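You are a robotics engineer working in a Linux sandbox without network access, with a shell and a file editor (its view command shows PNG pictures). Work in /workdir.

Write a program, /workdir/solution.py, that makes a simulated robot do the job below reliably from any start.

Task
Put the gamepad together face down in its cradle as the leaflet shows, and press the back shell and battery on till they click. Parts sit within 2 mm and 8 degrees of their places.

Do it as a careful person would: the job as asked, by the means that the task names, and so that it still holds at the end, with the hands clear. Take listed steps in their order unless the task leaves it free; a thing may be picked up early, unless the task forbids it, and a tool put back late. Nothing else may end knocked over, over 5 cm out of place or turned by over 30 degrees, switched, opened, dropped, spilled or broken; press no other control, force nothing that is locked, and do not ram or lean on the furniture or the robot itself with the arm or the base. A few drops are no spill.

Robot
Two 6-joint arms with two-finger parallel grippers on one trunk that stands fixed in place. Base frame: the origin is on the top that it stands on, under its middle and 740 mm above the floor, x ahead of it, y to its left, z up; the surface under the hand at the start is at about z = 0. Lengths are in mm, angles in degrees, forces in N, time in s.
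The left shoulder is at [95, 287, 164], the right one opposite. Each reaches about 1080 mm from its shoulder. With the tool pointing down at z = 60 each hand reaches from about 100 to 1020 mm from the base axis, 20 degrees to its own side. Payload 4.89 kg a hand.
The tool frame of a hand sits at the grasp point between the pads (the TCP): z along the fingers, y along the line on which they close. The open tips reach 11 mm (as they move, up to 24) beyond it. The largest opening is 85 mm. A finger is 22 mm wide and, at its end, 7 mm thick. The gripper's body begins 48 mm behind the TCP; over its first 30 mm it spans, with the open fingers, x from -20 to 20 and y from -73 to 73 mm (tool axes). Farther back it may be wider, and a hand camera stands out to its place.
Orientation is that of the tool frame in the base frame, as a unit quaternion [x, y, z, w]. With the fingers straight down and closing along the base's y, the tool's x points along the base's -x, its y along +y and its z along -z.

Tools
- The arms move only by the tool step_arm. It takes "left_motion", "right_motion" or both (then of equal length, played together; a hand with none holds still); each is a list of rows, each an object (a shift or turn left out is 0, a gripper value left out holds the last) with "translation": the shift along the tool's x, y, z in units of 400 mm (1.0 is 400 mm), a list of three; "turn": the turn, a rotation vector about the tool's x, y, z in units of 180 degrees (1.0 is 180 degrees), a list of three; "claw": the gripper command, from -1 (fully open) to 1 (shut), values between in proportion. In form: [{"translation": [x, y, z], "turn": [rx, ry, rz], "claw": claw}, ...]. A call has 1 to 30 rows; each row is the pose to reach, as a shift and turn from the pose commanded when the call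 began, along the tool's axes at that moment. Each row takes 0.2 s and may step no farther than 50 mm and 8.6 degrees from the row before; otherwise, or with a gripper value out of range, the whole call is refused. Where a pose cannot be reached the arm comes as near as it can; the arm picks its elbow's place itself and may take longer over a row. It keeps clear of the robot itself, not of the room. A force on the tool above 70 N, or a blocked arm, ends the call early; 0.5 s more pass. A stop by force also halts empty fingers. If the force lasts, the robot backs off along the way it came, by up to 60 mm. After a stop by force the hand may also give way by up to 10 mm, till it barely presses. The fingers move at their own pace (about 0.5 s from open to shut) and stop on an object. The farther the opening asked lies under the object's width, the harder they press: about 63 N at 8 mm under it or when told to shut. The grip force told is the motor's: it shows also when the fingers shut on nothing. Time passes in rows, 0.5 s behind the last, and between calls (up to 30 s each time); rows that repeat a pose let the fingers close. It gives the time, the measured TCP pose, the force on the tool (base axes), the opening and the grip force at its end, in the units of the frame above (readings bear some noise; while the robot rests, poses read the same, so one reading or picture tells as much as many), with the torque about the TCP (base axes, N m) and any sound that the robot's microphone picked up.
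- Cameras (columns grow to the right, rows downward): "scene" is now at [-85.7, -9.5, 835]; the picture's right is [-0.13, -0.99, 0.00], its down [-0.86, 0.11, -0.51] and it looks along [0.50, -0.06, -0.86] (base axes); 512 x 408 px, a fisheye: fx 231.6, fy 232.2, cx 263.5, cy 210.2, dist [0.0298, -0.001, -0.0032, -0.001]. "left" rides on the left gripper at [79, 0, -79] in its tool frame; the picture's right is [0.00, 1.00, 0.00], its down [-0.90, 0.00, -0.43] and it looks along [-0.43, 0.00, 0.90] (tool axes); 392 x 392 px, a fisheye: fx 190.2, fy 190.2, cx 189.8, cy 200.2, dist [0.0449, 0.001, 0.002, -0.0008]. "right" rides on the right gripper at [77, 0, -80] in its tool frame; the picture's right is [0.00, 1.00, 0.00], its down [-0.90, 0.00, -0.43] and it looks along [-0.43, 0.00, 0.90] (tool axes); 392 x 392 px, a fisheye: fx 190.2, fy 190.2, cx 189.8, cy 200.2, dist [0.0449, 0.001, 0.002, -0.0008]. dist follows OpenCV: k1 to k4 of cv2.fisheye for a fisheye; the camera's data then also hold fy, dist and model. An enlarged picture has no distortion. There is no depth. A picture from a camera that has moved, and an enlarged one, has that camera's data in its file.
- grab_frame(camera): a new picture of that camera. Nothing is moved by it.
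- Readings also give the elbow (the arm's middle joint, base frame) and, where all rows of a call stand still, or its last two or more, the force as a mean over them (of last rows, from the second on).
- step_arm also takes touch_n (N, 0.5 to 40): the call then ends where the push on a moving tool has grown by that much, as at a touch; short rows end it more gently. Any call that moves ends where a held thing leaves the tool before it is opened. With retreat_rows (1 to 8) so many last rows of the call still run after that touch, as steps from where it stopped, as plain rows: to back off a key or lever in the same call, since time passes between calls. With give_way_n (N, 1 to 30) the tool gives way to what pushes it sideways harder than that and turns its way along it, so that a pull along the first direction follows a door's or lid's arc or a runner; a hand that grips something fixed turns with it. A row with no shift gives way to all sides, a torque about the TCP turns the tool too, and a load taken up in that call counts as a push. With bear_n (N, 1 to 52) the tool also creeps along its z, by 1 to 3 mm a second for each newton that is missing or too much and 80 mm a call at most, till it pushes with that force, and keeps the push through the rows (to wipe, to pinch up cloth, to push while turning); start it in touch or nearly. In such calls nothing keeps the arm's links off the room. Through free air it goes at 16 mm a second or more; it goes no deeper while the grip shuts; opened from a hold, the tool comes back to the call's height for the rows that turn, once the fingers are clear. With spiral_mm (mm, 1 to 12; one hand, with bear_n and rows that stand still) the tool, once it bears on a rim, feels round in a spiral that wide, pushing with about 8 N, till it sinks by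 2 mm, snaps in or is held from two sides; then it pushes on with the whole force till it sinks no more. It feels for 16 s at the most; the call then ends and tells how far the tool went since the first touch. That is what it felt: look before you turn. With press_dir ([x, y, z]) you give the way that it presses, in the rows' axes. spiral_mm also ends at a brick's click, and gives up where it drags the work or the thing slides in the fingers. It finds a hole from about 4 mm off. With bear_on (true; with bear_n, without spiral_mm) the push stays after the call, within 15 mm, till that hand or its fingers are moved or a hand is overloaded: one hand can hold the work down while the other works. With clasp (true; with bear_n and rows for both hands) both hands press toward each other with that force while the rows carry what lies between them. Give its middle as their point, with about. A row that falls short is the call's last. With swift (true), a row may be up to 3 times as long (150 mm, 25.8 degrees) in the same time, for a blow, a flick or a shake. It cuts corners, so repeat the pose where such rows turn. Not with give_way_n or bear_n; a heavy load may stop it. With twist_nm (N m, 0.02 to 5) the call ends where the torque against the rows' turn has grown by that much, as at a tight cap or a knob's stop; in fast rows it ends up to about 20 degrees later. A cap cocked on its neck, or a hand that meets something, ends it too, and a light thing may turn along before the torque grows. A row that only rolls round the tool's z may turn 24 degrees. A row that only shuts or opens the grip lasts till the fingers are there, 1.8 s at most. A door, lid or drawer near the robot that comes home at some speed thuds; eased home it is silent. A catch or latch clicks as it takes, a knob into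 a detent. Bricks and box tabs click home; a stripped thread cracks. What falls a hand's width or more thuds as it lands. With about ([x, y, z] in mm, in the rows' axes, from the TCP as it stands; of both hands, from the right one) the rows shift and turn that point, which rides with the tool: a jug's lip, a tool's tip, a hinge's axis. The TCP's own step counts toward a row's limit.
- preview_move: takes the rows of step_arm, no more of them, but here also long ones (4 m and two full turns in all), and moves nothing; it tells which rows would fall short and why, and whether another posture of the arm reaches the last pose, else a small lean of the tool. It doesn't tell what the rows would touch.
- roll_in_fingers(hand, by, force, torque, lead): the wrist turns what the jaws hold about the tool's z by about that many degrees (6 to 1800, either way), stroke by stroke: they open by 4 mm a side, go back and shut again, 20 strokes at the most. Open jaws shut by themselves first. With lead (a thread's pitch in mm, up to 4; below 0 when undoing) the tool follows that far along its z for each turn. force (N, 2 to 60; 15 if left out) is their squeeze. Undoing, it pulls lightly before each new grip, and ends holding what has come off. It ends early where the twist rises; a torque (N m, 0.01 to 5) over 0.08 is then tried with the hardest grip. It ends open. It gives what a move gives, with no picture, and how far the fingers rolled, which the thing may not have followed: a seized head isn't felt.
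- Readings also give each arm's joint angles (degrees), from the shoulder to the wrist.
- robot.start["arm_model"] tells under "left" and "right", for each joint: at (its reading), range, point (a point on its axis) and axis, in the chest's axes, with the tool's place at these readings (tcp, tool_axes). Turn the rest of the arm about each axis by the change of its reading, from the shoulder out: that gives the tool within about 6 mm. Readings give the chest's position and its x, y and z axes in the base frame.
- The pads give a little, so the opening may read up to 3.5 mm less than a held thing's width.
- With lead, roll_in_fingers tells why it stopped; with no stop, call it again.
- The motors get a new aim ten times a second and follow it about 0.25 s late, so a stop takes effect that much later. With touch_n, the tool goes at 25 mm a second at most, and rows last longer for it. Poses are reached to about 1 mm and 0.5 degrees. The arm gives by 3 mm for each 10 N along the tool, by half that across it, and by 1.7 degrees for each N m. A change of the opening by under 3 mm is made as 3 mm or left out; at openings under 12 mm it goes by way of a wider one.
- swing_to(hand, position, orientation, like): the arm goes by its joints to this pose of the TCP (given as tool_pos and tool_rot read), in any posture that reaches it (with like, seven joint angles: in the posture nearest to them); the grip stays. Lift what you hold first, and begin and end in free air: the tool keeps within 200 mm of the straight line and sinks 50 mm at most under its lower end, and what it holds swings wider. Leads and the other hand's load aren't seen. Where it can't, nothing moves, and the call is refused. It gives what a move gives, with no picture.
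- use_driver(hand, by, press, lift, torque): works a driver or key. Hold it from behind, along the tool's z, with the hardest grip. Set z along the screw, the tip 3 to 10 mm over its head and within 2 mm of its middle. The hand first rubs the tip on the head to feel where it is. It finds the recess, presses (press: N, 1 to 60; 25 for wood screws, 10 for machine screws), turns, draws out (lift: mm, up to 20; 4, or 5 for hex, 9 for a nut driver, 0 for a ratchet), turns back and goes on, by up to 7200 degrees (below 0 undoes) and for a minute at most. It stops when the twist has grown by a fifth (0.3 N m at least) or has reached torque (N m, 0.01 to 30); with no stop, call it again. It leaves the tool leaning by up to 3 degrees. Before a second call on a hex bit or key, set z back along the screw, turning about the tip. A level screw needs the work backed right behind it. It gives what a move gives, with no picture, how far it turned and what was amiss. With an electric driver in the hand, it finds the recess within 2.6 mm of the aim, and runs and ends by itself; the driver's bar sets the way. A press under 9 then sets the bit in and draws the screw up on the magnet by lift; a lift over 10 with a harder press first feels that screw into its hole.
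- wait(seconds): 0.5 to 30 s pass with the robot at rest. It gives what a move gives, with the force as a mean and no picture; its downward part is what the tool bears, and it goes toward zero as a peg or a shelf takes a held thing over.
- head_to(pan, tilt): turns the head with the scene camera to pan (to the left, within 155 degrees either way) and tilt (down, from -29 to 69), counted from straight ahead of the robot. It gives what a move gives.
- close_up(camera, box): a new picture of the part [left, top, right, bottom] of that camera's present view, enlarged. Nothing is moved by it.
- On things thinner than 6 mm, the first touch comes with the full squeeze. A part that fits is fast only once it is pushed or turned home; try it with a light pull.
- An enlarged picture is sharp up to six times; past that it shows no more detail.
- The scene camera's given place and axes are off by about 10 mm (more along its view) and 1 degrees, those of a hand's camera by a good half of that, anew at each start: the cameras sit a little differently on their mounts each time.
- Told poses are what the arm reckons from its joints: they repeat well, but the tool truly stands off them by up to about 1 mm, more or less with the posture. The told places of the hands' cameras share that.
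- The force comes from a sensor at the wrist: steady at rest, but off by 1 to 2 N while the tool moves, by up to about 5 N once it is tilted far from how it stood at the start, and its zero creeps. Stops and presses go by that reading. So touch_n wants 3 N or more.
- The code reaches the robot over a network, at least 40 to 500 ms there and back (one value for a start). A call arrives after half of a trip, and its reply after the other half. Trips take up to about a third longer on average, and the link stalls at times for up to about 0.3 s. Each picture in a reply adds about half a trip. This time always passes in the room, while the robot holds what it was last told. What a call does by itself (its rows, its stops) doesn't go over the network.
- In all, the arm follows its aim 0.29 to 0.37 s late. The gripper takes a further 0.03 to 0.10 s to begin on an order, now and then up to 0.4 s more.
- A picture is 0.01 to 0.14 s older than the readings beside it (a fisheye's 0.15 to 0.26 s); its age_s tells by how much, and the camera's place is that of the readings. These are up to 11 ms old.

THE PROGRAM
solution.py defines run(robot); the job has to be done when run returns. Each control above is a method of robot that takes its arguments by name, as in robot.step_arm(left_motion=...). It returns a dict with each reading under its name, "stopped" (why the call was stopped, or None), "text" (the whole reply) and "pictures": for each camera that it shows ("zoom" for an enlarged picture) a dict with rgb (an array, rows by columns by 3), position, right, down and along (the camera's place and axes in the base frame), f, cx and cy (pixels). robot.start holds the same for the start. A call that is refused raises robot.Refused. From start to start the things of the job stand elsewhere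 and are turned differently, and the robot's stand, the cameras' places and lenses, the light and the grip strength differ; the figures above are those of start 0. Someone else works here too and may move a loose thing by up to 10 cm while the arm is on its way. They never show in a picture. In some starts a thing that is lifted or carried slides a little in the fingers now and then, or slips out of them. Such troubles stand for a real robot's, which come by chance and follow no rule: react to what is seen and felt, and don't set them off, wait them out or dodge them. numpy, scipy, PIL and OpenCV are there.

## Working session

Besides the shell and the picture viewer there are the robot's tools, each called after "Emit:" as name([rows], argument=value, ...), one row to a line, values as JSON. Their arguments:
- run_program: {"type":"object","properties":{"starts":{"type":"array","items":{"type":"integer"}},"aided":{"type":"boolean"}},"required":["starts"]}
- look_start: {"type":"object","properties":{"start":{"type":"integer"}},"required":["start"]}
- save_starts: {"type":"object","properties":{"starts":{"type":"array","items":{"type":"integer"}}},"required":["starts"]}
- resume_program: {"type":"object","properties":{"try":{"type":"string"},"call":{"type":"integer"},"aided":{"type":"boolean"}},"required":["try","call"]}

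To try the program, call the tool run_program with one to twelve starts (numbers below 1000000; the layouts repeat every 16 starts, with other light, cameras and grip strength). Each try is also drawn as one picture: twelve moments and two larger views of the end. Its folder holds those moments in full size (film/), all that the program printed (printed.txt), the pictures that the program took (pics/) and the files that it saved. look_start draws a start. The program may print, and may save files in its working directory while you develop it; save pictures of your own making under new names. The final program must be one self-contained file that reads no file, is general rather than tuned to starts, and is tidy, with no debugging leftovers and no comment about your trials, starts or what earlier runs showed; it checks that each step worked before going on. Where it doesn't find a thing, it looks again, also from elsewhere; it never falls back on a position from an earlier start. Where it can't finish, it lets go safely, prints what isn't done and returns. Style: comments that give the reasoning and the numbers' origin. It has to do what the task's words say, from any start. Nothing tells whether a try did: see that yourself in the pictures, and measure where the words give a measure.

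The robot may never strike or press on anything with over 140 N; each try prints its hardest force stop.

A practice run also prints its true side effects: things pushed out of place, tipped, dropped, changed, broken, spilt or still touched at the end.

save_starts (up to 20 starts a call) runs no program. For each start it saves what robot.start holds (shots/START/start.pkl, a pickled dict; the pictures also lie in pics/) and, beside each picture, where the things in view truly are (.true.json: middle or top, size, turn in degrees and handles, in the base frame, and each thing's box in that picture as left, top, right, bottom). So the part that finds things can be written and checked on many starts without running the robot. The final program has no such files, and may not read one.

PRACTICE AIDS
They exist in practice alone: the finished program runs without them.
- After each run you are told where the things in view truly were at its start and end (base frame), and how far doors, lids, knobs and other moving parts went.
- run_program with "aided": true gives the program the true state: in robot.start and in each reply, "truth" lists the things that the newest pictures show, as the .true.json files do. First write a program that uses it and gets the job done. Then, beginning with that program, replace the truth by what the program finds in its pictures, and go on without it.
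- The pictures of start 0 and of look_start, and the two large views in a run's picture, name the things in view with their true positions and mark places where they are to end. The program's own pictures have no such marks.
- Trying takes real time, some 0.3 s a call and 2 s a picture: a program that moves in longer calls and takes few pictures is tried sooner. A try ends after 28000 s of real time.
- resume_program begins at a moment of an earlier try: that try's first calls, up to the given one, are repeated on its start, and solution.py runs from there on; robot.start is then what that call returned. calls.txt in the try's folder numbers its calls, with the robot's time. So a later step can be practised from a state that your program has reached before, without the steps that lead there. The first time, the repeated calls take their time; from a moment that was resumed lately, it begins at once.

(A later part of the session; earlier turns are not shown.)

```bash
cd /workdir && cat src/c_vision.py
```

```text
# ---------------------------------------------------------------------------
# Pictures, and fitting a shape's edges to them
# ---------------------------------------------------------------------------

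class Picture:
    """A picture with its camera's pose (x right, y down, z along the view)."""

    def __init__(self, data, camera):
        self.rgb = np.ascontiguousarray(data['rgb'])
        self.camera = camera
        self.f = np.array([data['f'], data.get('fy', data['f'])], float)
        self.centre = np.array([data['cx'], data['cy']], float)
        self.dist = np.asarray(data['dist'], float) if data.get('model') == 'fisheye' else None
        self.tool, self.opening = None, None
        self.white = np.full(3, 200.0)
        self._smooth, self._edge_maps, self._hsv = None, {}, None

    @property
    def eye(self):
        return self.camera[:3, 3]

    @property
    def smooth(self):
        if self._smooth is None:
            # The square root lifts dark edges, as on the black parts, without much lifting the grain.
            self._smooth = cv2.GaussianBlur(20 * np.sqrt(self.rgb.astype(np.float32) + 12), (0, 0), 0.8)
        return self._smooth

    def coloured(self, colours):
        """Which pixels lie in one of these ranges of hue, saturation and value."""
        if self._hsv is None:
            balanced = cv2.GaussianBlur(self.rgb, (0, 0), 0.7) / self.white
            self._hsv = np.moveaxis(cv2.cvtColor(balanced.astype(np.float32), cv2.COLOR_RGB2HSV), -1, 0)
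        h, s, v = self._hsv
        mask = np.zeros(h.shape, bool)
        for h0, h1, s0, s1, v0, v1 in colours:
            # In the dark, grain alone gives some saturation.
            mask |= ((h - h0) % 360 <= ((h1 - h0) % 360 or 360)) & (s >= s0) & (s * v <= s1 * v + 0.015) & (v >= v0) & (v <= v1)
        return mask

    def silhouette(self, solid, T):
        mask = np.zeros(self.rgb.shape[:2], np.uint8)
        for outline, z0, z1, _ in solid.prisms:
            for z in np.linspace(z0, z1, int(z1 - z0) + 2):
                pixels = self.project(apply(T, np.c_[outline, np.full(len(outline), z)]))
                cv2.fillPoly(mask, [np.round(np.clip(pixels, -2000, 2000) * 8).astype(np.int32)], 1, shift=3)
        return mask

    def edge_maps(self, shrink):
        """Edge strength for eight directions, in the picture shrunk by that factor, spread by a pixel or two."""
        if shrink not in self._edge_maps:
            small = cv2.resize(self.smooth, None, fx=1 / shrink, fy=1 / shrink, interpolation=cv2.INTER_AREA)
            dx, dy = (cv2.Sobel(small, cv2.CV_32F, *order, scale=0.25) for order in ((1, 0), (0, 1)))
            xx, yy, xy = (dx * dx).sum(2), (dy * dy).sum(2), (dx * dy).sum(2)
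            step, normal = np.sqrt(xx + yy), 0.5 * np.arctan2(2 * xy, xx - yy)
            across = np.stack([np.cos(normal), np.sin(normal)], -1)
            grid = np.stack(np.meshgrid(np.arange(step.shape[1]), np.arange(step.shape[0])), -1)
            ridge = (step >= sample(step, grid + across)) & (step >= sample(step, grid - across))
            strength = ridge * np.maximum(step - EDGE_FLOOR / 2, 0) / (step + 3 * EDGE_FLOOR)
            maps = [cv2.dilate((strength * np.cos(normal - k * np.pi / 8) ** 8).astype(np.float32), np.ones((3, 3)))
                    for k in range(8)]
            self._edge_maps[shrink] = np.array([np.pad(cv2.GaussianBlur(m, (0, 0), 0.8), 1) for m in maps])
        return self._edge_maps[shrink]

    def project(self, points):
        d = (np.asarray(points, float) - self.eye) @ self.camera[:3, :3]
        if self.dist is None:
            return self.centre + self.f * d[..., :2] / np.maximum(d[..., 2:], 1e-3)
        r = np.linalg.norm(d[..., :2], axis=-1, keepdims=True) + 1e-9
        theta = np.arctan2(r, d[..., 2:])
        bent = theta * np.polyval(np.r_[self.dist[::-1], 1], theta ** 2)
        return self.centre + self.f * d[..., :2] * bent / r

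    def px_per_mm(self, point):
        return self.f[0] / max((point - self.eye) @ self.camera[:3, 2], 1.0)

    def inside(self, pixels, margin=2.0):
        height, width = self.rgb.shape[:2]
        return ((pixels >= margin) & (pixels <= np.array([width, height]) - 1 - margin)).all(-1)

    def behind_hand(self, points):
        """Whether the hand that carries the camera hides these points."""
        if self.tool is None:
            return np.zeros(np.shape(points)[:-1], bool)
        to_tool = inv(self.tool)
        eye = apply(to_tool, self.eye)
        rays = apply(to_tool, points) - eye
        rays[rays == 0] = 1e-9
        hidden = np.zeros(rays.shape[:-1], bool)
        for low, high in finger_boxes(self.opening):
            a, b = (low - 0.6 - eye) / rays, (high + 0.6 - eye) / rays
            enter, leave = np.minimum(a, b).max(-1), np.maximum(a, b).min(-1)
            hidden |= (enter < leave) & (enter < 1) & (leave > 0)
        return hidden


def sample(image, pixels):
    pixels = np.asarray(pixels, np.float32)
    return cv2.remap(image, pixels[..., 0], pixels[..., 1], cv2.INTER_LINEAR, borderMode=cv2.BORDER_REPLICATE)


class Edges:
    """The edge points of a solid that one picture shows, and the picture's edges next to them."""

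    def __init__(self, picture, solid, T, others=(), keep=None):
        self.picture = picture
        eye = apply(inv(T), picture.eye)
        k, outline = solid.seen_from(eye)
        world = apply(T, solid.points[k])
        shown = picture.inside(picture.project(world), 3) & ~picture.behind_hand(apply(T, solid.outside[k]))
        # What the solid merely rests on does not hide its lower edge.
        raised = apply(T, solid.outside[k] + 1.2 * unit(eye - solid.outside[k]))
        for other, place in others:
            shown &= ~other.hides(apply(inv(place), raised), apply(inv(place), picture.eye))
        if keep is not None:
            shown &= keep[k]
        self.index, self.outline = k[shown], outline[shown]
        self.points, self.tangents = solid.rounded(self.index, self.outline, eye), solid.tangents[self.index]
        self.scale = picture.px_per_mm(apply(T, solid.middle))

    def __len__(self):
        return len(self.points)

    def in_picture(self, T):
        """The points' pixels, and the edges' unit tangents and normals there."""
        pixels = self.picture.project(apply(T, self.points))
        along = unit(self.picture.project(apply(T, self.points + 0.3 * self.tangents)) - pixels)
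        return pixels, along, along[:, ::-1] * [1, -1]

    def match(self, T, reach):
        """Finds for each point the picture's edge within reach (mm): strong and near ones win."""
        pixels, along, self.normals = self.in_picture(T)
        span = max(reach * self.scale, 2.0)
        offsets = np.arange(-np.ceil(span) - 2, np.ceil(span) + 3)
        line = pixels[:, None] + offsets[None, :, None] * self.normals[:, None]
        a, b, c = (sample(self.picture.smooth, line + s * along[:, None]) for s in (-1.5, 0, 1.5))
        profile = (a + b + c) / 3
        step = np.linalg.norm(profile[:, 2:] - profile[:, :-2], axis=2)
        # An edge that crosses ours, like a line of the mat, also changes along it.
        crossing = np.linalg.norm(c - a, axis=2)[:, 1:-1] / 1.5
        left, mid, right = step[:, :-2], step[:, 1:-1], step[:, 2:]
        peak = (mid >= left) & (mid > right) & (mid > 1.5 * crossing[:, 1:-1]) & (mid > EDGE_FLOOR)
        strength = mid / (mid + 4 * EDGE_FLOOR)
        best = (peak * strength * np.exp(-(offsets[2:-2] / span) ** 2)).argmax(1)
        row = np.arange(len(best))
        left, mid, right = left[row, best], mid[row, best], right[row, best]
        fine = np.clip(0.5 * (left - right) / np.minimum(left - 2 * mid + right, -1e-6), -0.5, 0.5)
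        self.found = pixels + (offsets[2:-2][best] + fine)[:, None] * self.normals
        self.weights = (peak * strength)[row, best] * np.where(self.outline, 1.0, 0.5)

    def misses(self, T):
        """How far (mm) each point lies off the edge that was found for it."""
        return ((self.picture.project(apply(T, self.points)) - self.found) * self.normals).sum(1) / self.scale


EDGE_FLOOR = 5.0          # colour step over two pixels that stands clear of the cameras' grain
COLOUR_WEIGHT = 0.4       # how much the right colour counts beside the right edges
FREE = np.eye(6)          # ways a pose may change in a fit: shifts, then turns, in base axes
LEVEL, LYING = FREE[:, [0, 1, 2, 5]], FREE[:, [0, 1, 5]]


def doubt(shifts, turns, R=np.eye(3)):
    """Ways for a fit, each as long as the pose is likely to be off along or about the axes R."""
    ways = np.zeros((6, 6))
    ways[:3, :3], ways[3:, 3:] = R * shifts, R * turns
    return ways


def nudged(T, pivot, change):
    R = rot(change[3:])
    return pose(pivot + change[:3] + R @ (T[:3, 3] - pivot), R @ T[:3, :3])


def robust_step(residuals, jacobian, weights, reach, hold=0.02, so_far=0.0):
    """A Gauss-Newton step that ignores points far off the rest (Cauchy weights), and is held back toward zero."""
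    step = np.zeros(jacobian.shape[1])
    for _ in range(4):
        w = weights / (1 + ((residuals + jacobian @ step) / (0.3 * reach)) ** 2)
        weighted = jacobian.T * w
        step = -np.linalg.solve(weighted @ jacobian + hold * np.eye(len(step)), weighted @ residuals + hold * so_far)
    return step


class Fit:
    """A fitted pose. share: how much of its edges the pictures show; support: the same, weighted by their strength."""

    def __init__(self, T, support, share=0.0):
        self.T, self.support, self.share = T, support, share


def fit_pose(pictures, solid, T, ways=FREE, reaches=(2.5, 1.5, 1.0, 0.6, 0.4), others=(), likely=False):
    """Moves the solid from pose T until its edges lie on the pictures' edges.

    With likely, each way's length tells how far T is likely to be off in that way.
    """
    seen_at, so_far = None, np.zeros(ways.shape[1])
    for reach in reaches:
        if seen_at is None or np.abs(apply(T, solid.corners) - apply(seen_at, solid.corners)).max() > 0.7:
            views = [v for v in (Edges(p, solid, T, others) for p in pictures) if len(v) >= 5]
            seen_at = T
        if not views:
            return Fit(T, 0.0)
        if not ways.shape[1]:
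            break
        for view in views:
            view.match(T, reach)
        pivot = apply(T, solid.middle)
        here, *moved = (np.concatenate([v.misses(nudged(T, pivot, 0.01 * way)) for v in views])
                        for way in [np.zeros(6)] + list(ways.T))
        jacobian = (np.array(moved) - here).T / 0.01
        weights = np.concatenate([v.weights for v in views])
        # Neighbouring points err together: all of them tell as much as one measurement to 0.03 mm.
        step = robust_step(here, jacobian, weights, reach, *((weights.sum() * 0.03 ** 2 + 1e-6, so_far) if likely else ()))
        so_far = so_far + step
        T = nudged(T, pivot, ways @ step)
    for view in views:
        view.match(T, 0.5)
    close = np.concatenate([np.exp(-(v.misses(T) / max(0.3, 1.0 / v.scale)) ** 2) for v in views])
    weights = np.concatenate([v.weights for v in views])
    total = sum(np.where(v.outline, 1.0, 0.5).sum() for v in views)
    return Fit(T, weights @ close / total, np.mean(close * (weights > 0)))


def refit(pictures, solid, T, ways, others=()):
    """Fits a pose that is likely near T. The narrow search keeps faint edges from being drawn to strong neighbours."""
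    return max((fit_pose(pictures, solid, T, ways, reaches, others, likely=True)
                for reaches in ((1.0, 0.7, 0.5, 0.4), (2.5, 1.5, 1.0, 0.6, 0.4))), key=lambda fit: fit.support)


def grid_of(reach, step, heights=(0.0,)):
    """Shifts on a level grid within a circle, at each of the heights."""
    line = np.arange(-np.floor(reach / step), np.floor(reach / step) + 1) * step
    return np.array([[x, y, z] for z in heights for x in line for y in line if np.hypot(x, y) <= reach + 1e-6])


def search_pose(pictures, solid, guesses, shifts, blur, others=(), colours=()):
    """Tries each guess at each shift, letting edges lie about blur (mm) off. Gives the poses, best first."""
    tints = [np.pad(picture.coloured(colours), 1) if colours else None for picture in pictures]
    found = []
    for T in guesses:
        score, total = np.zeros(len(shifts)), 1e-6
        for picture, tint in zip(pictures, tints):
            edges = Edges(picture, solid, T, others)
            if len(edges) < 5:
                continue
            stride = len(edges) // 70 + 1
            normals = edges.in_picture(T)[2][::stride]
            direction = np.round(np.arctan2(normals[:, 1], normals[:, 0]) * 8 / np.pi).astype(int) % 8
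            shrink = max(1.0, round(blur * edges.scale) / 2)
            maps = picture.edge_maps(shrink)
            pixels = picture.project(apply(T, edges.points[::stride]) + shifts[:, None])
            cells = np.clip((pixels + 0.5) / shrink + 1, 0, np.array(maps.shape[:0:-1]) - 1).astype(int)
            weights = np.where(edges.outline[::stride], 1.0, 0.5) * stride
            score += maps[direction, cells[..., 1], cells[..., 0]] @ weights
            total += weights.sum()
            if colours:
                # The mat's lines are edges too, so the colour just inside the part's edges counts as well.
                k = edges.index[::2 * stride]
                inner = solid.points[k] - 1.5 * unit(solid.face_a[k] + solid.face_b[k])
                pixels = picture.project(apply(T, inner) + shifts[:, None])
                cells = np.clip(pixels + 1.5, 0, np.array(tint.shape[::-1]) - 1).astype(int)
                score += COLOUR_WEIGHT * weights.sum() * tint[cells[..., 1], cells[..., 0]].mean(1)
        found.append(Fit(shifted(T, shifts[score.argmax()]), score.max() / total))
    return sorted(found, key=lambda fit: -fit.support)


def from_above(picture, low, high, z, cell):
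    """The picture laid onto the level z, with rows along x and columns along y, and where it shows that level."""
    x, y = np.meshgrid(np.arange(low[0], high[0], cell), np.arange(low[1], high[1], cell), indexing='ij')
    points = np.stack([x, y, np.broadcast_to(z, x.shape)], -1)
    pixels = picture.project(points)
    ahead = (points - picture.eye) @ picture.camera[:3, 2] > 0
    return sample(picture.rgb, pixels), picture.inside(pixels) & ahead & ~picture.behind_hand(points)


class Overhead(Picture):
    """A picture redrawn as from straight above, a pixel to the millimetre on the kit board's level."""

    def __init__(self, picture, centre, half, board):
        self.source, self.low = picture, np.round(centre[:2]) - half
        image, self.shown = from_above(picture, self.low, self.low + 2 * half, BOARD_TOP, 1.0)
        eye = picture.eye
        super().__init__({'rgb': image, 'f': eye[2] - BOARD_TOP, 'cx': eye[1] - self.low[1], 'cy': eye[0] - self.low[0]},
                         pose(eye, np.stack([Y, X, -Z], 1)))
        self.white = picture.white
        # The ground is the green board, the green mat or the pale table.
        on_board = cv2.erode(self.silhouette(BOARD, board), np.ones((5, 5))) > 0
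        self.foreign = self.solid_patches(~self.coloured([GREEN]) & (on_board | ~self.coloured([PALE])))
        # A part of the ground's own colour still stands out by its shading.
        ground = Picture({'rgb': cv2.medianBlur(image, 45), 'f': 1, 'cx': 0, 'cy': 0}, self.camera)
        self.odd = self.foreign | self.solid_patches(np.linalg.norm(self.smooth - ground.smooth, axis=2) > 28)

    def cells(self, points):
        """The rows and columns at which these points show."""
        cells = np.clip(self.project(points) + 0.5, 0, len(self.rgb) - 1).astype(int)
        return cells[:, 1], cells[:, 0]

    def solid_patches(self, mask):
        """The mask without what is as thin as the mat's lines."""
        return cv2.morphologyEx((mask & self.shown).astype(np.uint8), cv2.MORPH_OPEN, np.ones((3, 3))) > 0

    def without(self, mask, things):
        for solid, T in things:
            mask = mask & (cv2.dilate(self.silhouette(solid, T), np.ones((5, 5))) == 0)
        return mask

    def stands_alone(self, kind, T):
        """A merit for a part of this kind at T: it has bare ground round it, and a motor shows its brass weight."""
        away = cv2.distanceTransform(1 - self.silhouette(kind.solid, T), cv2.DIST_L2, 3)
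        band = (away > 2) & (away < 6) & self.shown
        brass = (kind is MOTOR) * (self.coloured([BRASS]) & (away == 0)).sum() / max((away == 0).sum(), 1)
        return min(2 * brass, 0.25) - 0.5 * (self.foreign & band).sum() / max(band.sum(), 1)

    def spots(self, kind, known):
        """The middles of patches that stand out and have this kind's colour, apart from the known things."""
        mask = self.solid_patches(self.without(self.coloured(kind.colours) & self.odd, known))
        size = int(0.9 * np.sqrt(np.prod((kind.solid.high - kind.solid.low)[:2]))) | 1
        share = cv2.GaussianBlur(mask.astype(np.float32), (0, 0), size / 3.5)
        peaks = np.argwhere((share == cv2.dilate(share, np.ones((size, size)))) & (share > 0.2))
        return self.low + np.array(spread(peaks, size)).reshape(-1, 2)


def spread(items, apart, place=lambda item: item):
    """The items in their order, without those that lie near an earlier one."""
    kept = []
    for item in items:
        if all(np.linalg.norm(place(item) - place(other)) > apart for other in kept):
            kept.append(item)
    return kept


def fit_camera(pictures, solid, T, correction, reaches=(2.0, 1.5, 1.0, 0.6, 0.4, 0.3)):
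    """Finds how a hand camera truly sits on its mount, and with it the pose of a solid that lies at a known height."""
    def changed(step):
        mount = correction @ pose(step[:3], rot(step[3:6]))
        for picture in pictures:
            picture.camera = picture.told @ mount
        return mount, nudged(T, T[:3, 3], LYING @ step[6:])

    def misses(step):
        place = changed(step)[1]
        return np.concatenate([view.misses(place) for view in views])

    for reach in reaches:
        changed(np.zeros(9))
        views = [Edges(picture, solid, T) for picture in pictures]
        for view in views:
            view.match(T, reach)
        here = misses(np.zeros(9))
        jacobian = np.array([misses(0.01 * way) - here for way in np.eye(9)]).T / 0.01
        correction, T = changed(robust_step(here, jacobian, np.concatenate([v.weights for v in views]), reach))
    return correction, T


def colour_match(pictures, kind, T):
    """How much of the part's silhouette has its colour, and how much of a band round it."""
    shares = []
    for picture in pictures:
        silhouette, coloured = picture.silhouette(kind.solid, T), picture.coloured(kind.colours)
        mm = picture.px_per_mm(apply(T, kind.solid.middle))
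        away = cv2.distanceTransform(1 - silhouette, cv2.DIST_L2, 3)
        band = (away > 0.5 * mm + 1) & (away < 3 * mm + 1)
        if silhouette.any() and band.any():
            shares.append([coloured[silhouette > 0].mean(), coloured[band].mean()])
    return np.mean(shares, 0) if shares else np.zeros(2)


def shows_pills(pictures, T):
    """Whether a contact pad lies right way up: its outline is the same either way, but its black pills are on top."""
    spots = apply(T, np.c_[np.vstack([ROUND_OF_FOUR, 0.3 * ROUND_OF_FOUR]), np.repeat([4.5, 2.9], 4)])
    shades = np.array([sample(picture.rgb, picture.project(spots)[None]).mean(2)[0] for picture in pictures])
    return np.median(shades[:, :4] / (shades[:, 4:] + 1)) < 0.75


def brass_on_top(pictures, T):
    """How much more brass shows at a motor's top, where its weight is, than at its foot."""
    ends = apply(T, [np.c_[circle(0, 0, 3)[::6], np.full(6, z)] for z in (16, 2)])
    shares = [sample(picture.coloured([BRASS]).astype(np.float32), picture.project(ends)).mean(1) for picture in pictures]
    return np.mean(shares, 0) @ [1, -1]


def judged(pictures, kind, fit):
    fit.inside, around = colour_match(pictures, kind, fit.T)
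    fit.score = fit.support + COLOUR_WEIGHT * (fit.inside - around + (kind is MOTOR and brass_on_top(pictures, fit.T)))
    return fit


def lying_at(solid, R, spot, level):
    """The pose with that rotation whose middle is over the spot and whose lowest corner is on that level."""
    middle = R @ solid.middle
    return pose((spot[0] - middle[0], spot[1] - middle[1], level - (solid.corners @ R[2]).min()), R)


def recognise(pictures, kind, spot, reach, levels, others=(), leaning=False):
    """The best pose for a part of this kind that lies near the spot on one of these levels."""
    solid, blur = kind.solid, 1.7 if kind.small else 3.0
    reaches = (2.0, 1.4, 1.0, 0.6, 0.4) if kind.small else (4.0, 3.0, 2.0, 1.4, 1.0, 0.6, 0.4)

    def fitted(T, ways=FREE):
        return judged(pictures, kind, fit_pose(pictures, solid, T, ways, reaches, others))

    fits = []
    for roll in kind.rolls:
        # What shows of the part is worked out on the highest level, where the ground hides nothing.
        guesses = [lying_at(solid, R, spot, max(levels)) for R in kind.attitudes(roll, leaning)]
        shifts = grid_of(reach, blur, np.array(levels) - max(levels))
        fits += [fitted(rough.T) for rough in search_pose(pictures, solid, guesses, shifts, blur, colours=kind.colours)[:3]]
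    best = max(fits, key=lambda fit: fit.score)
    # A part that has fallen onto others may lean farther than any of the guesses.
    for _ in range(3 * (leaning and best.share < 0.55)):
        guesses = [nudged(best.T, apply(best.T, solid.middle), np.r_[0, 0, 0, lean * bearing(azimuth, 90)])
                   for lean in (7, 15) for azimuth in range(0, 360, 45)]
        shifts = grid_of(2 * blur, blur, blur * np.arange(-2, 4))
        fits = [fitted(rough.T) for rough in search_pose(pictures, solid, guesses, shifts, blur, colours=kind.colours)[:3]]
        before, best = best, max([best] + fits, key=lambda fit: fit.score)
        if best.score < before.score + 0.02:
            break
    if kind.spins == ROUND:
        # A round part has much the same outline end for end.
        flipped = best.T @ pose(2 * solid.middle, rot(X, 180))
        rough = search_pose(pictures, solid, [flipped], grid_of(3, 1, (-1.5, 0, 1.5)), 1.0)[0]
        best = max(best, fitted(rough.T), key=lambda fit: fit.score)
    if tilt_of(best.T) < 8:
        # A slight tilt is more often the fit's than the part's.
        level = fitted(nudged(best.T, apply(best.T, solid.middle), np.r_[0, 0, 0, rotvec(turn_onto(best.T[:3, 2], Z))]), LEVEL)
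        if level.support > 0.8 * best.support:
            return level
    return best
```

```bash
cd /workdir && cat src/d_arm.py
```

```text
# ---------------------------------------------------------------------------
# The arms
# ---------------------------------------------------------------------------

DOWN = np.diag([-1.0, 1.0, -1.0])    # fingers down, closing along y, camera on the robot's side
ROW_MM, ROW_DEG = 40.0, 7.5          # under step_arm's limits of 50 mm and 8.6 degrees a row
HOVER_Z = 85.0                       # TCP height that keeps the finger tips over all that lies on the table
TRAVEL_Z = 110.0                     # TCP height that clears everything on the table but the leaflet
POLE_ROOM = 230.0                    # from this x on, the hand can turn without meeting the robot's pole
FOOT_ROOM = 250.0                    # nearer to the arm's foot, the raised hand gets caught beside its shoulder
OPEN_PLACE = np.array([340.0, 0.0, 250.0])    # ahead of the pole and clear of both arms' feet
TOUCH_N = 3.0                        # the least touch that the wrist's sensor tells from its own wander
AIMED_POINT = 11 * Z                 # the arm is steered by the open finger tips: turning about them is exact
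CAMERA_AT = np.array([77.0, 0.0, -80.0])     # a hand camera's nominal place in tool axes,
CAMERA_LEAN = 25.5                           # and its lean toward the fingers


class Failed(Exception):
    """A step that could not be done."""


class Lost(Failed):
    """A part that no search has found, so that trying again is of no use."""


# A picture or a pose that fits nothing may also leave a computation without an answer.
MISHAPS = (Failed, ArithmeticError, LookupError, ValueError, cv2.error)


def tool_rotation(yaw, pitch=0.0):
    """Fingers down, turned by yaw; with pitch > 0 the camera's side is raised."""
    return rot(Z, yaw) @ rot(Y, pitch) @ DOWN


def yaw_and_lean(R):
    """Splits a tool rotation into a turn about the vertical and the lean that remains."""
    lean = turn_onto(-Z, R[:, 2])
    yaw = heading((lean.T @ R @ DOWN)[:, 0])
    return yaw, rotvec(rot(Z, -yaw) @ R @ DOWN)


def straight(start, end, step=ROW_MM):
    """Poses on the straight way to end, at most one row apart."""
    turn = rotvec(end[:3, :3] @ start[:3, :3].T)
    shift = end[:3, 3] - start[:3, 3]
    count = int(np.ceil(max(np.linalg.norm(shift) / step, np.linalg.norm(turn) / ROW_DEG, 1)))
    return [pose(start[:3, 3] + shift * k / count, rot(turn * k / count) @ start[:3, :3])
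            for k in range(1, count + 1)]


def through(*poses):
    """The rows from the first pose through the others."""
    return [T for a, b in zip(poses, poses[1:]) if not np.allclose(a, b, atol=1e-3) for T in straight(a, b)]


def clear_of_pole(T):
    """Whether the hand's corners keep off the robot's pole, which is 30 mm in radius over its foot."""
    corners = apply(T, [[0, 0, 0], [0, 60, -60], [0, -60, -60], [100, 0, -95], [-60, 0, -100], [0, 0, -160]])
    return np.linalg.norm(corners[:, :2], axis=1).min() > 45


class Chain:
    """An arm's kinematics, from the joint axes that the robot tells."""

    def __init__(self, model, chest):
        turning = [k for k, axis in enumerate(model['axis']) if np.any(axis)]
        self.turning = turning
        self.zero = np.array(model['at'], float)[turning]
        self.limits = np.array(model['range'], float)[turning]
        self.points = apply(chest, model['point'])[turning]
        self.axes = unit(np.array(model['axis'])[turning] @ chest[:3, :3].T)
        axes = Rotation.from_matrix(np.array(model['tool_axes']).T).as_matrix()
        self.tool = chest @ pose(model['tcp'], axes)
        self.base = self.points[0] * [1, 1, 0]

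    def forward(self, joints):
        """The tool's pose, and each joint's point and axis."""
        T, points, axes = np.eye(4), np.empty((6, 3)), np.empty((6, 3))
        for k in range(6):
            points[k], axes[k] = apply(T, self.points[k]), T[:3, :3] @ self.axes[k]
            R = cv2.Rodrigues(self.axes[k] * np.radians(joints[k] - self.zero[k]))[0]
            T = T @ pose(self.points[k] - R @ self.points[k], R)
        return T @ self.tool, points, axes

    def solve(self, target, joints):
        """The joints, near the given ones, that reach the target, with their points; else None."""
        for _ in range(12):
            T, points, axes = self.forward(joints)
            turn = cv2.Rodrigues(target[:3, :3] @ T[:3, :3].T)[0].ravel()
            error = np.r_[target[:3, 3] - T[:3, 3], 200 * turn]
            if np.abs(error).max() < 1.0:
                inside = (joints > self.limits[:, 0] + 2) & (joints < self.limits[:, 1] - 2)
                return (joints, points) if inside.all() else None
            jacobian = np.vstack([np.cross(axes, T[:3, 3] - points).T, 200 * axes.T])
            step = np.degrees(np.linalg.solve(jacobian.T @ jacobian + np.eye(6), jacobian.T @ error))
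            joints = joints + step * min(1.0, 25 / np.abs(step).max())
        return None


class Rig:
    """The robot with its latest readings, and what is known of the room."""

    def __init__(self, robot):
        self.robot = robot
        self.reading = robot.start
        self.snaps = 0            # how often a catch has been heard to take
        self.wall_y = -540.0      # until the cradle is found: a wall may stand this near the right arm's foot
        self.left, self.right = Arm(self, 'left'), Arm(self, 'right')

    def call(self, tool, **arguments):
        try:
            reply = getattr(self.robot, tool)(**arguments)
        except self.robot.Refused as refusal:
            raise Failed('%s was refused: %s' % (tool, refusal)) from refusal
        if 'left_tool_pos' in reply:
            self.reading = reply
        heard = reply['text'].partition('heard:')[2]
        if heard: note('HEARD', heard)
        self.snaps += 'snap' in heard or 'click' in heard
        return reply


class Arm:
    def __init__(self, rig, side):
        self.rig, self.side = rig, side
        start = rig.robot.start
        chest = pose(start['chest position'], np.array(start['chest axes'], float).T)
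        self.chain = Chain(start['arm_model'][side], chest)
        self.lens = start['pictures'][side]
        self.mount = pose(CAMERA_AT, rot(Y, -CAMERA_LEAN) @ rot(Z, 90))
        self.told_offsets = []
        self.correction = np.eye(4)
        self.white = np.full(3, 200.0)
        self.aim = self.pose    # the commanded pose, from which a call's rows are counted
        self.came_by = []

    @property
    def force(self):
        return np.array(self.read('force'), float)

    def read(self, name):
        return self.rig.reading[self.side + '_' + name]

    @property
    def pose(self):
        return pose(self.read('tool_pos'), Rotation.from_quat(self.read('tool_rot')).as_matrix())

    @property
    def joints(self):
        return np.array(self.read('joint angles'), float)[self.chain.turning]

    @property
    def opening(self):
        return float(self.read('grip_width'))

    # Planning

    def trace(self, poses, joints=None):
        """The joints at the end of these poses; None if one is out of reach or too near the room."""
        least = 0.0
        if joints is None:
            # An arm that already stands nearer than it should may move, as long as it comes no nearer.
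            joints = self.joints
            least = np.minimum(self.margins(self.pose, self.chain.forward(joints)[1]) - 5, 0)
        for T in poses:
            solved = self.chain.solve(T, joints)
            if solved is None or (self.margins(T, solved[1]) < least).any():
                return None
            joints = solved[0]
        return joints

    def can_stand(self, T):
        """Whether some posture like the present one reaches T, clear of the room."""
        yaw, lean = yaw_and_lean(T[:3, :3])
        here = self.pose
        swing = wrap(heading(T[:3, 3] - self.chain.base) - heading(here[:3, 3] - self.chain.base))
        guess = self.joints + np.r_[swing, 0, 0, 0, 0, swing - yaw + yaw_and_lean(here[:3, :3])[0]]
        guess[5] = wrap(guess[5])
        return self.trace([T], guess) is not None

    def margins(self, T, points):
        """How much room the hand at T and the joints at these points have to spare from the table, the wall and the leaflet."""
        # The joints' housings are 60 mm in radius; 25 mm more are kept free.
        links = np.vstack([points[2:], points[2] + points[1] - points[0]])
        hand = apply(T, [[0, 0, 0], [0, 60, -60], [0, -60, -60], CAMERA_AT, [0, 0, -160]])
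        margins = [points[2:, 2].min() - 100, links[:, 1].min() - self.rig.wall_y - 85, hand[:, 1].min() - self.rig.wall_y - 50]
        # The leaflet leans back from x = 480 on the table to x = 650 at its top, 265 mm up.
        for spots, radius in ((hand, np.array([15, 12, 12, 30, 50])), (points[3:], 70)):
            margins.append((np.maximum(spots[:, 2] - 265, 480 + 0.64 * spots[:, 2] - spots[:, 0]) - radius).min())
        return np.array(margins)

    def sweep(self, start, end, whole_turns):
        """Poses on an arc round the arm's foot, so that the hand never cuts close to it."""
        a, b = start[:3, 3] - self.chain.base, end[:3, 3] - self.chain.base
        (yaw_a, lean_a), (yaw_b, lean_b) = yaw_and_lean(start[:3, :3]), yaw_and_lean(end[:3, :3])
        first = np.r_[np.hypot(*a[:2]), heading(a), a[2], yaw_a, lean_a]
        change = np.r_[np.hypot(*b[:2]), heading(b), b[2], yaw_b, lean_b] - first
        change[3] = wrap(change[3]) + 360 * whole_turns
        way = np.linalg.norm([change[0], np.radians(change[1]) * (first[0] + max(change[0], 0)), change[2]])
        count = int(np.ceil(max(way / ROW_MM, np.linalg.norm(change[3:]) / ROW_DEG, 1)))
        steps = first + np.arange(1, count + 1)[:, None] / count * change
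        return [pose(self.chain.base + rot(Z, s[1]) @ [s[0], 0, s[2]], rot(Z, s[3]) @ rot(s[4:]) @ DOWN)
                for s in steps]

    def routes(self, start, end, height):
        """Ways from start to end: up, over and down, with the hand turning either way round.

        Beside the robot's pole the hand has no room to turn, so there it may first go straight out ahead.
        """
        detours = (False, True) if min(start[0, 3], end[0, 3]) < POLE_ROOM else (False,)
        for lift in (0, 70, 160):
            over_start, over_end = (shifted(T, Z * max(0, height + lift - T[2, 3])) for T in (start, end))
            for detour in detours:
                out, back = (shifted(T, X * detour * max(0, POLE_ROOM - T[0, 3])) for T in (over_start, over_end))
                for whole_turns in (0, 1, -1):
                    yield (through(start, over_start, out) + self.sweep(out, back, whole_turns)
                           + through(back, over_end, end))

    def plan(self, end, then=(), opening=None, height=TRAVEL_Z):
        """A way to end that the arm can go, and from which it can go on through the poses of then."""
        here, onward = self.pose, through(end, *then)
        # Where the arm would meet the robot's body, it may first step toward the open, or go back the way that it came.
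        aside = shifted(here, 80 * unit((OPEN_PLACE - here[:3, 3]) * [1, 1, 0]) + 15 * Z)
        back = [shifted(T, Z * max(0, min(height, here[2, 3] + 10 * k) - T[2, 3])) for k, T in enumerate(self.came_by[::-1])]
        for lead in ([here], [here, aside], [here] + back):
            routes = (through(*lead) + route for route in self.routes(lead[-1], end, height))
            routes = (route for route in routes if all(map(clear_of_pole, route)) and self.trace(route + onward) is not None)
            for route in itertools.islice(routes, 3 if len(lead) == 1 else 1):
                # A preview takes 30 rows, but long ones.
                rows = route[::-int(np.ceil(len(route) / (30 - len(then))))][::-1] + list(then)
                blocked = self.first_blocked(rows, opening)
                if blocked is None:
                    return route
                if blocked >= len(rows) - len(then):
                    return None
        return None

    def first_blocked(self, poses, opening=None):
        """Asks the robot at which of these poses, counted from 0, it would first meet itself or its stand; else None."""
        reply = self.rig.call('preview_move', **{self.side + '_motion': self.rows(poses, opening)})
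        found = re.search(r'fall short\D*(\d+)', reply['text'])
        return found and int(found.group(1)) - 1

    # Moving

    def rows(self, poses, opening=None):
        back, turn, rows = inv(self.aim), np.zeros(3), []
        for T in poses:
            # Past half a turn, the rotation vector has to go on growing rather than flip.
            short = rotvec((back @ T)[:3, :3])
            turn = min(short, short - 360 * unit(short), key=lambda v: np.linalg.norm(v - turn))
            rows.append({'translation': ((back @ T)[:3, 3] / 400).tolist(), 'turn': (turn / 180).tolist()})
        if opening is not None:
            for row in rows:
                row['claw'] = float(np.clip(1 - opening / 42.5, -1, 1))
        return rows

    def play(self, poses, opening=None, **options):
        """Goes through the poses; gives the reason if the robot stopped early."""
        while poses:
            # A call holds 30 rows, and a row's turn is counted from the call's start.
            count = 20 if len(poses) > 24 else len(poses)
            stopped = self.rig.call('step_arm', **{self.side + '_motion': self.rows(poses[:count], opening)}, **options)['stopped']
            reached, aim = self.pose, poses[count - 1]
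            if stopped and 'as was asked' not in stopped: note('STOP', stopped[:150], shown(reached))
            if stopped and "row's line" in stopped:
                aim = min(np.linspace(self.aim, aim, 200), key=lambda T: distance(T, reached))
            # After a press, a stop by force or a row that fell short, the command is where the tool stands.
            kept = 'bear_n' not in options and distance(aim, reached) < 2.5 and turn_between(aim, reached) < 1.5
            self.aim = aim if kept else reached
            if stopped:
                return stopped
            poses = poses[count:]
        return None

    def anchor(self):
        """Makes the commanded pose the measured one, so that the next short moves end as near their aims as can be."""
        self.aim = self.pose
        self.rig.call('swing_to', hand=self.side, position=self.read('tool_pos'), orientation=self.read('tool_rot'),
                      like=self.read('joint angles'))

    def poise(self, T, point, lean):
        """Goes to T. Poses are reached to half a millimetre each way; for this point (in tool axes), a slight lean makes that up."""
        self.move(T, step=8)
        self.anchor()
        pivot = apply(self.aim, AIMED_POINT)
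        lever, miss = apply(self.aim, point) - pivot, apply(T, point) - apply(self.aim, point)
        turn = np.degrees(np.cross(lever, miss - Z * (miss @ lever) / lever[2]) / (lever @ lever))
        self.move(nudged(self.aim, pivot, np.r_[0, 0, 0, unit(turn) * min(np.linalg.norm(turn), lean)]))

    def follow(self, poses, opening=None):
        """Goes through the poses in free air, and comes to rest so that a picture is of that place."""
        stopped = self.play(poses + poses[-1:] * 2, opening)
        if stopped:
            raise Failed(stopped)
        if np.linalg.norm(self.pose[:3, 3] - poses[-1][:3, 3]) > 8:
            raise Failed('the %s arm fell short of its aim' % self.side)

    def go(self, route, opening=None):
        self.came_by = route[-25:]
        self.follow(route, opening)

    def move(self, end, opening=None, step=ROW_MM):
        self.follow(straight(self.aim, end, step), opening)

    def travel(self, end, opening=None, height=TRAVEL_Z):
        route = self.plan(end, opening=opening, height=height)
        if route is None:
            raise Failed('no way for the %s arm' % self.side)
        self.go(route, opening)

    def touch_down(self, point, yaws, leeway):
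        """Sets the shut finger tips on something whose top is within leeway of the point, in the first yaw that serves."""
        for yaw in yaws:
            over, under = (pose(point + Z * (tip_depth(0) + rise), tool_rotation(yaw)) for rise in (leeway + 2, -leeway))
            route = self.can_stand(over) and self.plan(over, [under, shifted(over, 45 * Z)], 0, HOVER_Z)
            if route:
                self.go(route, 0)
                if not self.play(straight(over, under, 0.8) + [under], touch_n=TOUCH_N):
                    raise Failed('the fingers found nothing to touch')
                return
        raise Failed('no way for the %s arm' % self.side)

    def lift_off(self):
        """Rises after a press, which leaves the commanded pose as deep as the arm gave (up to 16 mm)."""
        self.play(straight(self.aim, shifted(self.aim, 45 * Z), 10) + [shifted(self.aim, 45 * Z)] * 2)
        self.anchor()
        self.move(self.aim, 45)

    def feel_height(self, point, yaws, leeway):
        self.touch_down(point, yaws, leeway)
        height = self.pose[2, 3] - tip_depth(0)
        self.move(shifted(self.aim, 40 * Z), 40)
        return height

    # The hand's camera

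    def told_camera(self, data):
        axes = Rotation.from_matrix(np.stack([data['right'], data['down'], data['along']], 1)).as_matrix()
        return pose(data['position'], axes)

    def picture(self, data):
        """The picture with its camera's true pose.

        The told camera pose is finer than the told tool pose, but stands off it by a fixed shift.
        """
        told = self.told_camera(data)
        self.told_offsets.append(told[:3, 3] - apply(self.pose, CAMERA_AT))
        told = shifted(told, -np.mean(self.told_offsets, 0))
        picture = Picture(data, told @ self.correction)
        picture.told, picture.white = told, self.white
        picture.tool, picture.opening = told @ inv(self.mount), self.opening
        return picture

    def grab(self):
        return self.picture(self.rig.call('grab_frame', camera=self.side)['pictures'][self.side])

    def zoom(self, points, margin=5.0):
        """An enlarged picture that holds these points, with a margin (mm) round them."""
        wide = Picture(self.lens, self.pose @ self.mount @ self.correction)
        points = np.atleast_2d(points)
        pixels = wide.project(points)
        size = np.array(wide.rgb.shape[1::-1])
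        # Past six times an enlarged picture shows no more detail.
        half = np.ptp(pixels, axis=0).max() / 2 + margin * wide.f[0] / np.linalg.norm(points.mean(0) - wide.eye)
        half = np.clip(half, size.min() / 12, size.min() / 2 - 1)
        centre = np.clip((pixels.min(0) + pixels.max(0)) / 2, half, size - half)
        box = [int(round(v)) for v in (*(centre - half), *(centre + half))]
        return self.picture(self.rig.call('close_up', camera=self.side, box=box)['pictures']['zoom'])

    def viewpoints(self, target, eye, yaws=None):
        """Tool poses with the camera at eye and the target well in view, those with the least turning first."""
        present = yaw_and_lean(self.pose[:3, :3])[0]
        found = []
        for yaw in (present + np.arange(-150, 181, 30) if yaws is None else yaws):
            for pitch in (0, 15, -15, 30, 45):
                R = tool_rotation(yaw, pitch)
                view = Picture(self.lens, pose(eye - R @ CAMERA_AT, R) @ self.mount)
                view.tool, view.opening = view.camera @ inv(self.mount), self.opening
                off_axis = angle_between(target - eye, view.camera[:3, 2])
                ring = target + np.c_[circle(0, 0, 22)[::4], np.zeros(9)]
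                roomy = view.tool[2, 3] > HOVER_Z and np.linalg.norm((view.tool[:3, 3] - self.chain.base)[:2]) > FOOT_ROOM
                if off_axis < 38 and roomy and not view.behind_hand(ring).any():
                    found.append((abs(wrap(yaw - present)) + abs(pitch) + off_axis ** 2 / 30, view.tool))
        return [T for _, T in sorted(found, key=lambda pair: pair[0])]

    def look_from(self, target, eye, yaws=None):
        """Takes the camera to eye, facing the target. Tells whether the arm could get there."""
        tried = 0
        for T in self.viewpoints(target, eye, yaws):
            if self.can_stand(T):
                route = self.plan(T, height=HOVER_Z)
                if route:
                    self.go(route)
                    return True
                tried += 1
                if tried == 4:
                    break
        return False

    def withdraw(self):
        """Takes the hand well clear of the work."""
        here = self.pose
        for end in (pose(OPEN_PLACE, tool_rotation(0)), pose(OPEN_PLACE, here[:3, :3]), shifted(here, 80 * Z)):
            route = self.plan(end)
            if route:
                return self.go(route)
        raise Failed('no way for the %s arm' % self.side)

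    def park(self):
        """Swings the arm round its foot to behind the robot, where its elbow and shoulder are out of the way."""
        outward = 1 if self.side == 'left' else -1
        place = self.chain.base + rot(Z, 140 * outward) @ [400, 0, 400]
        self.travel(pose(place, tool_rotation(140 * outward)), height=400)
```

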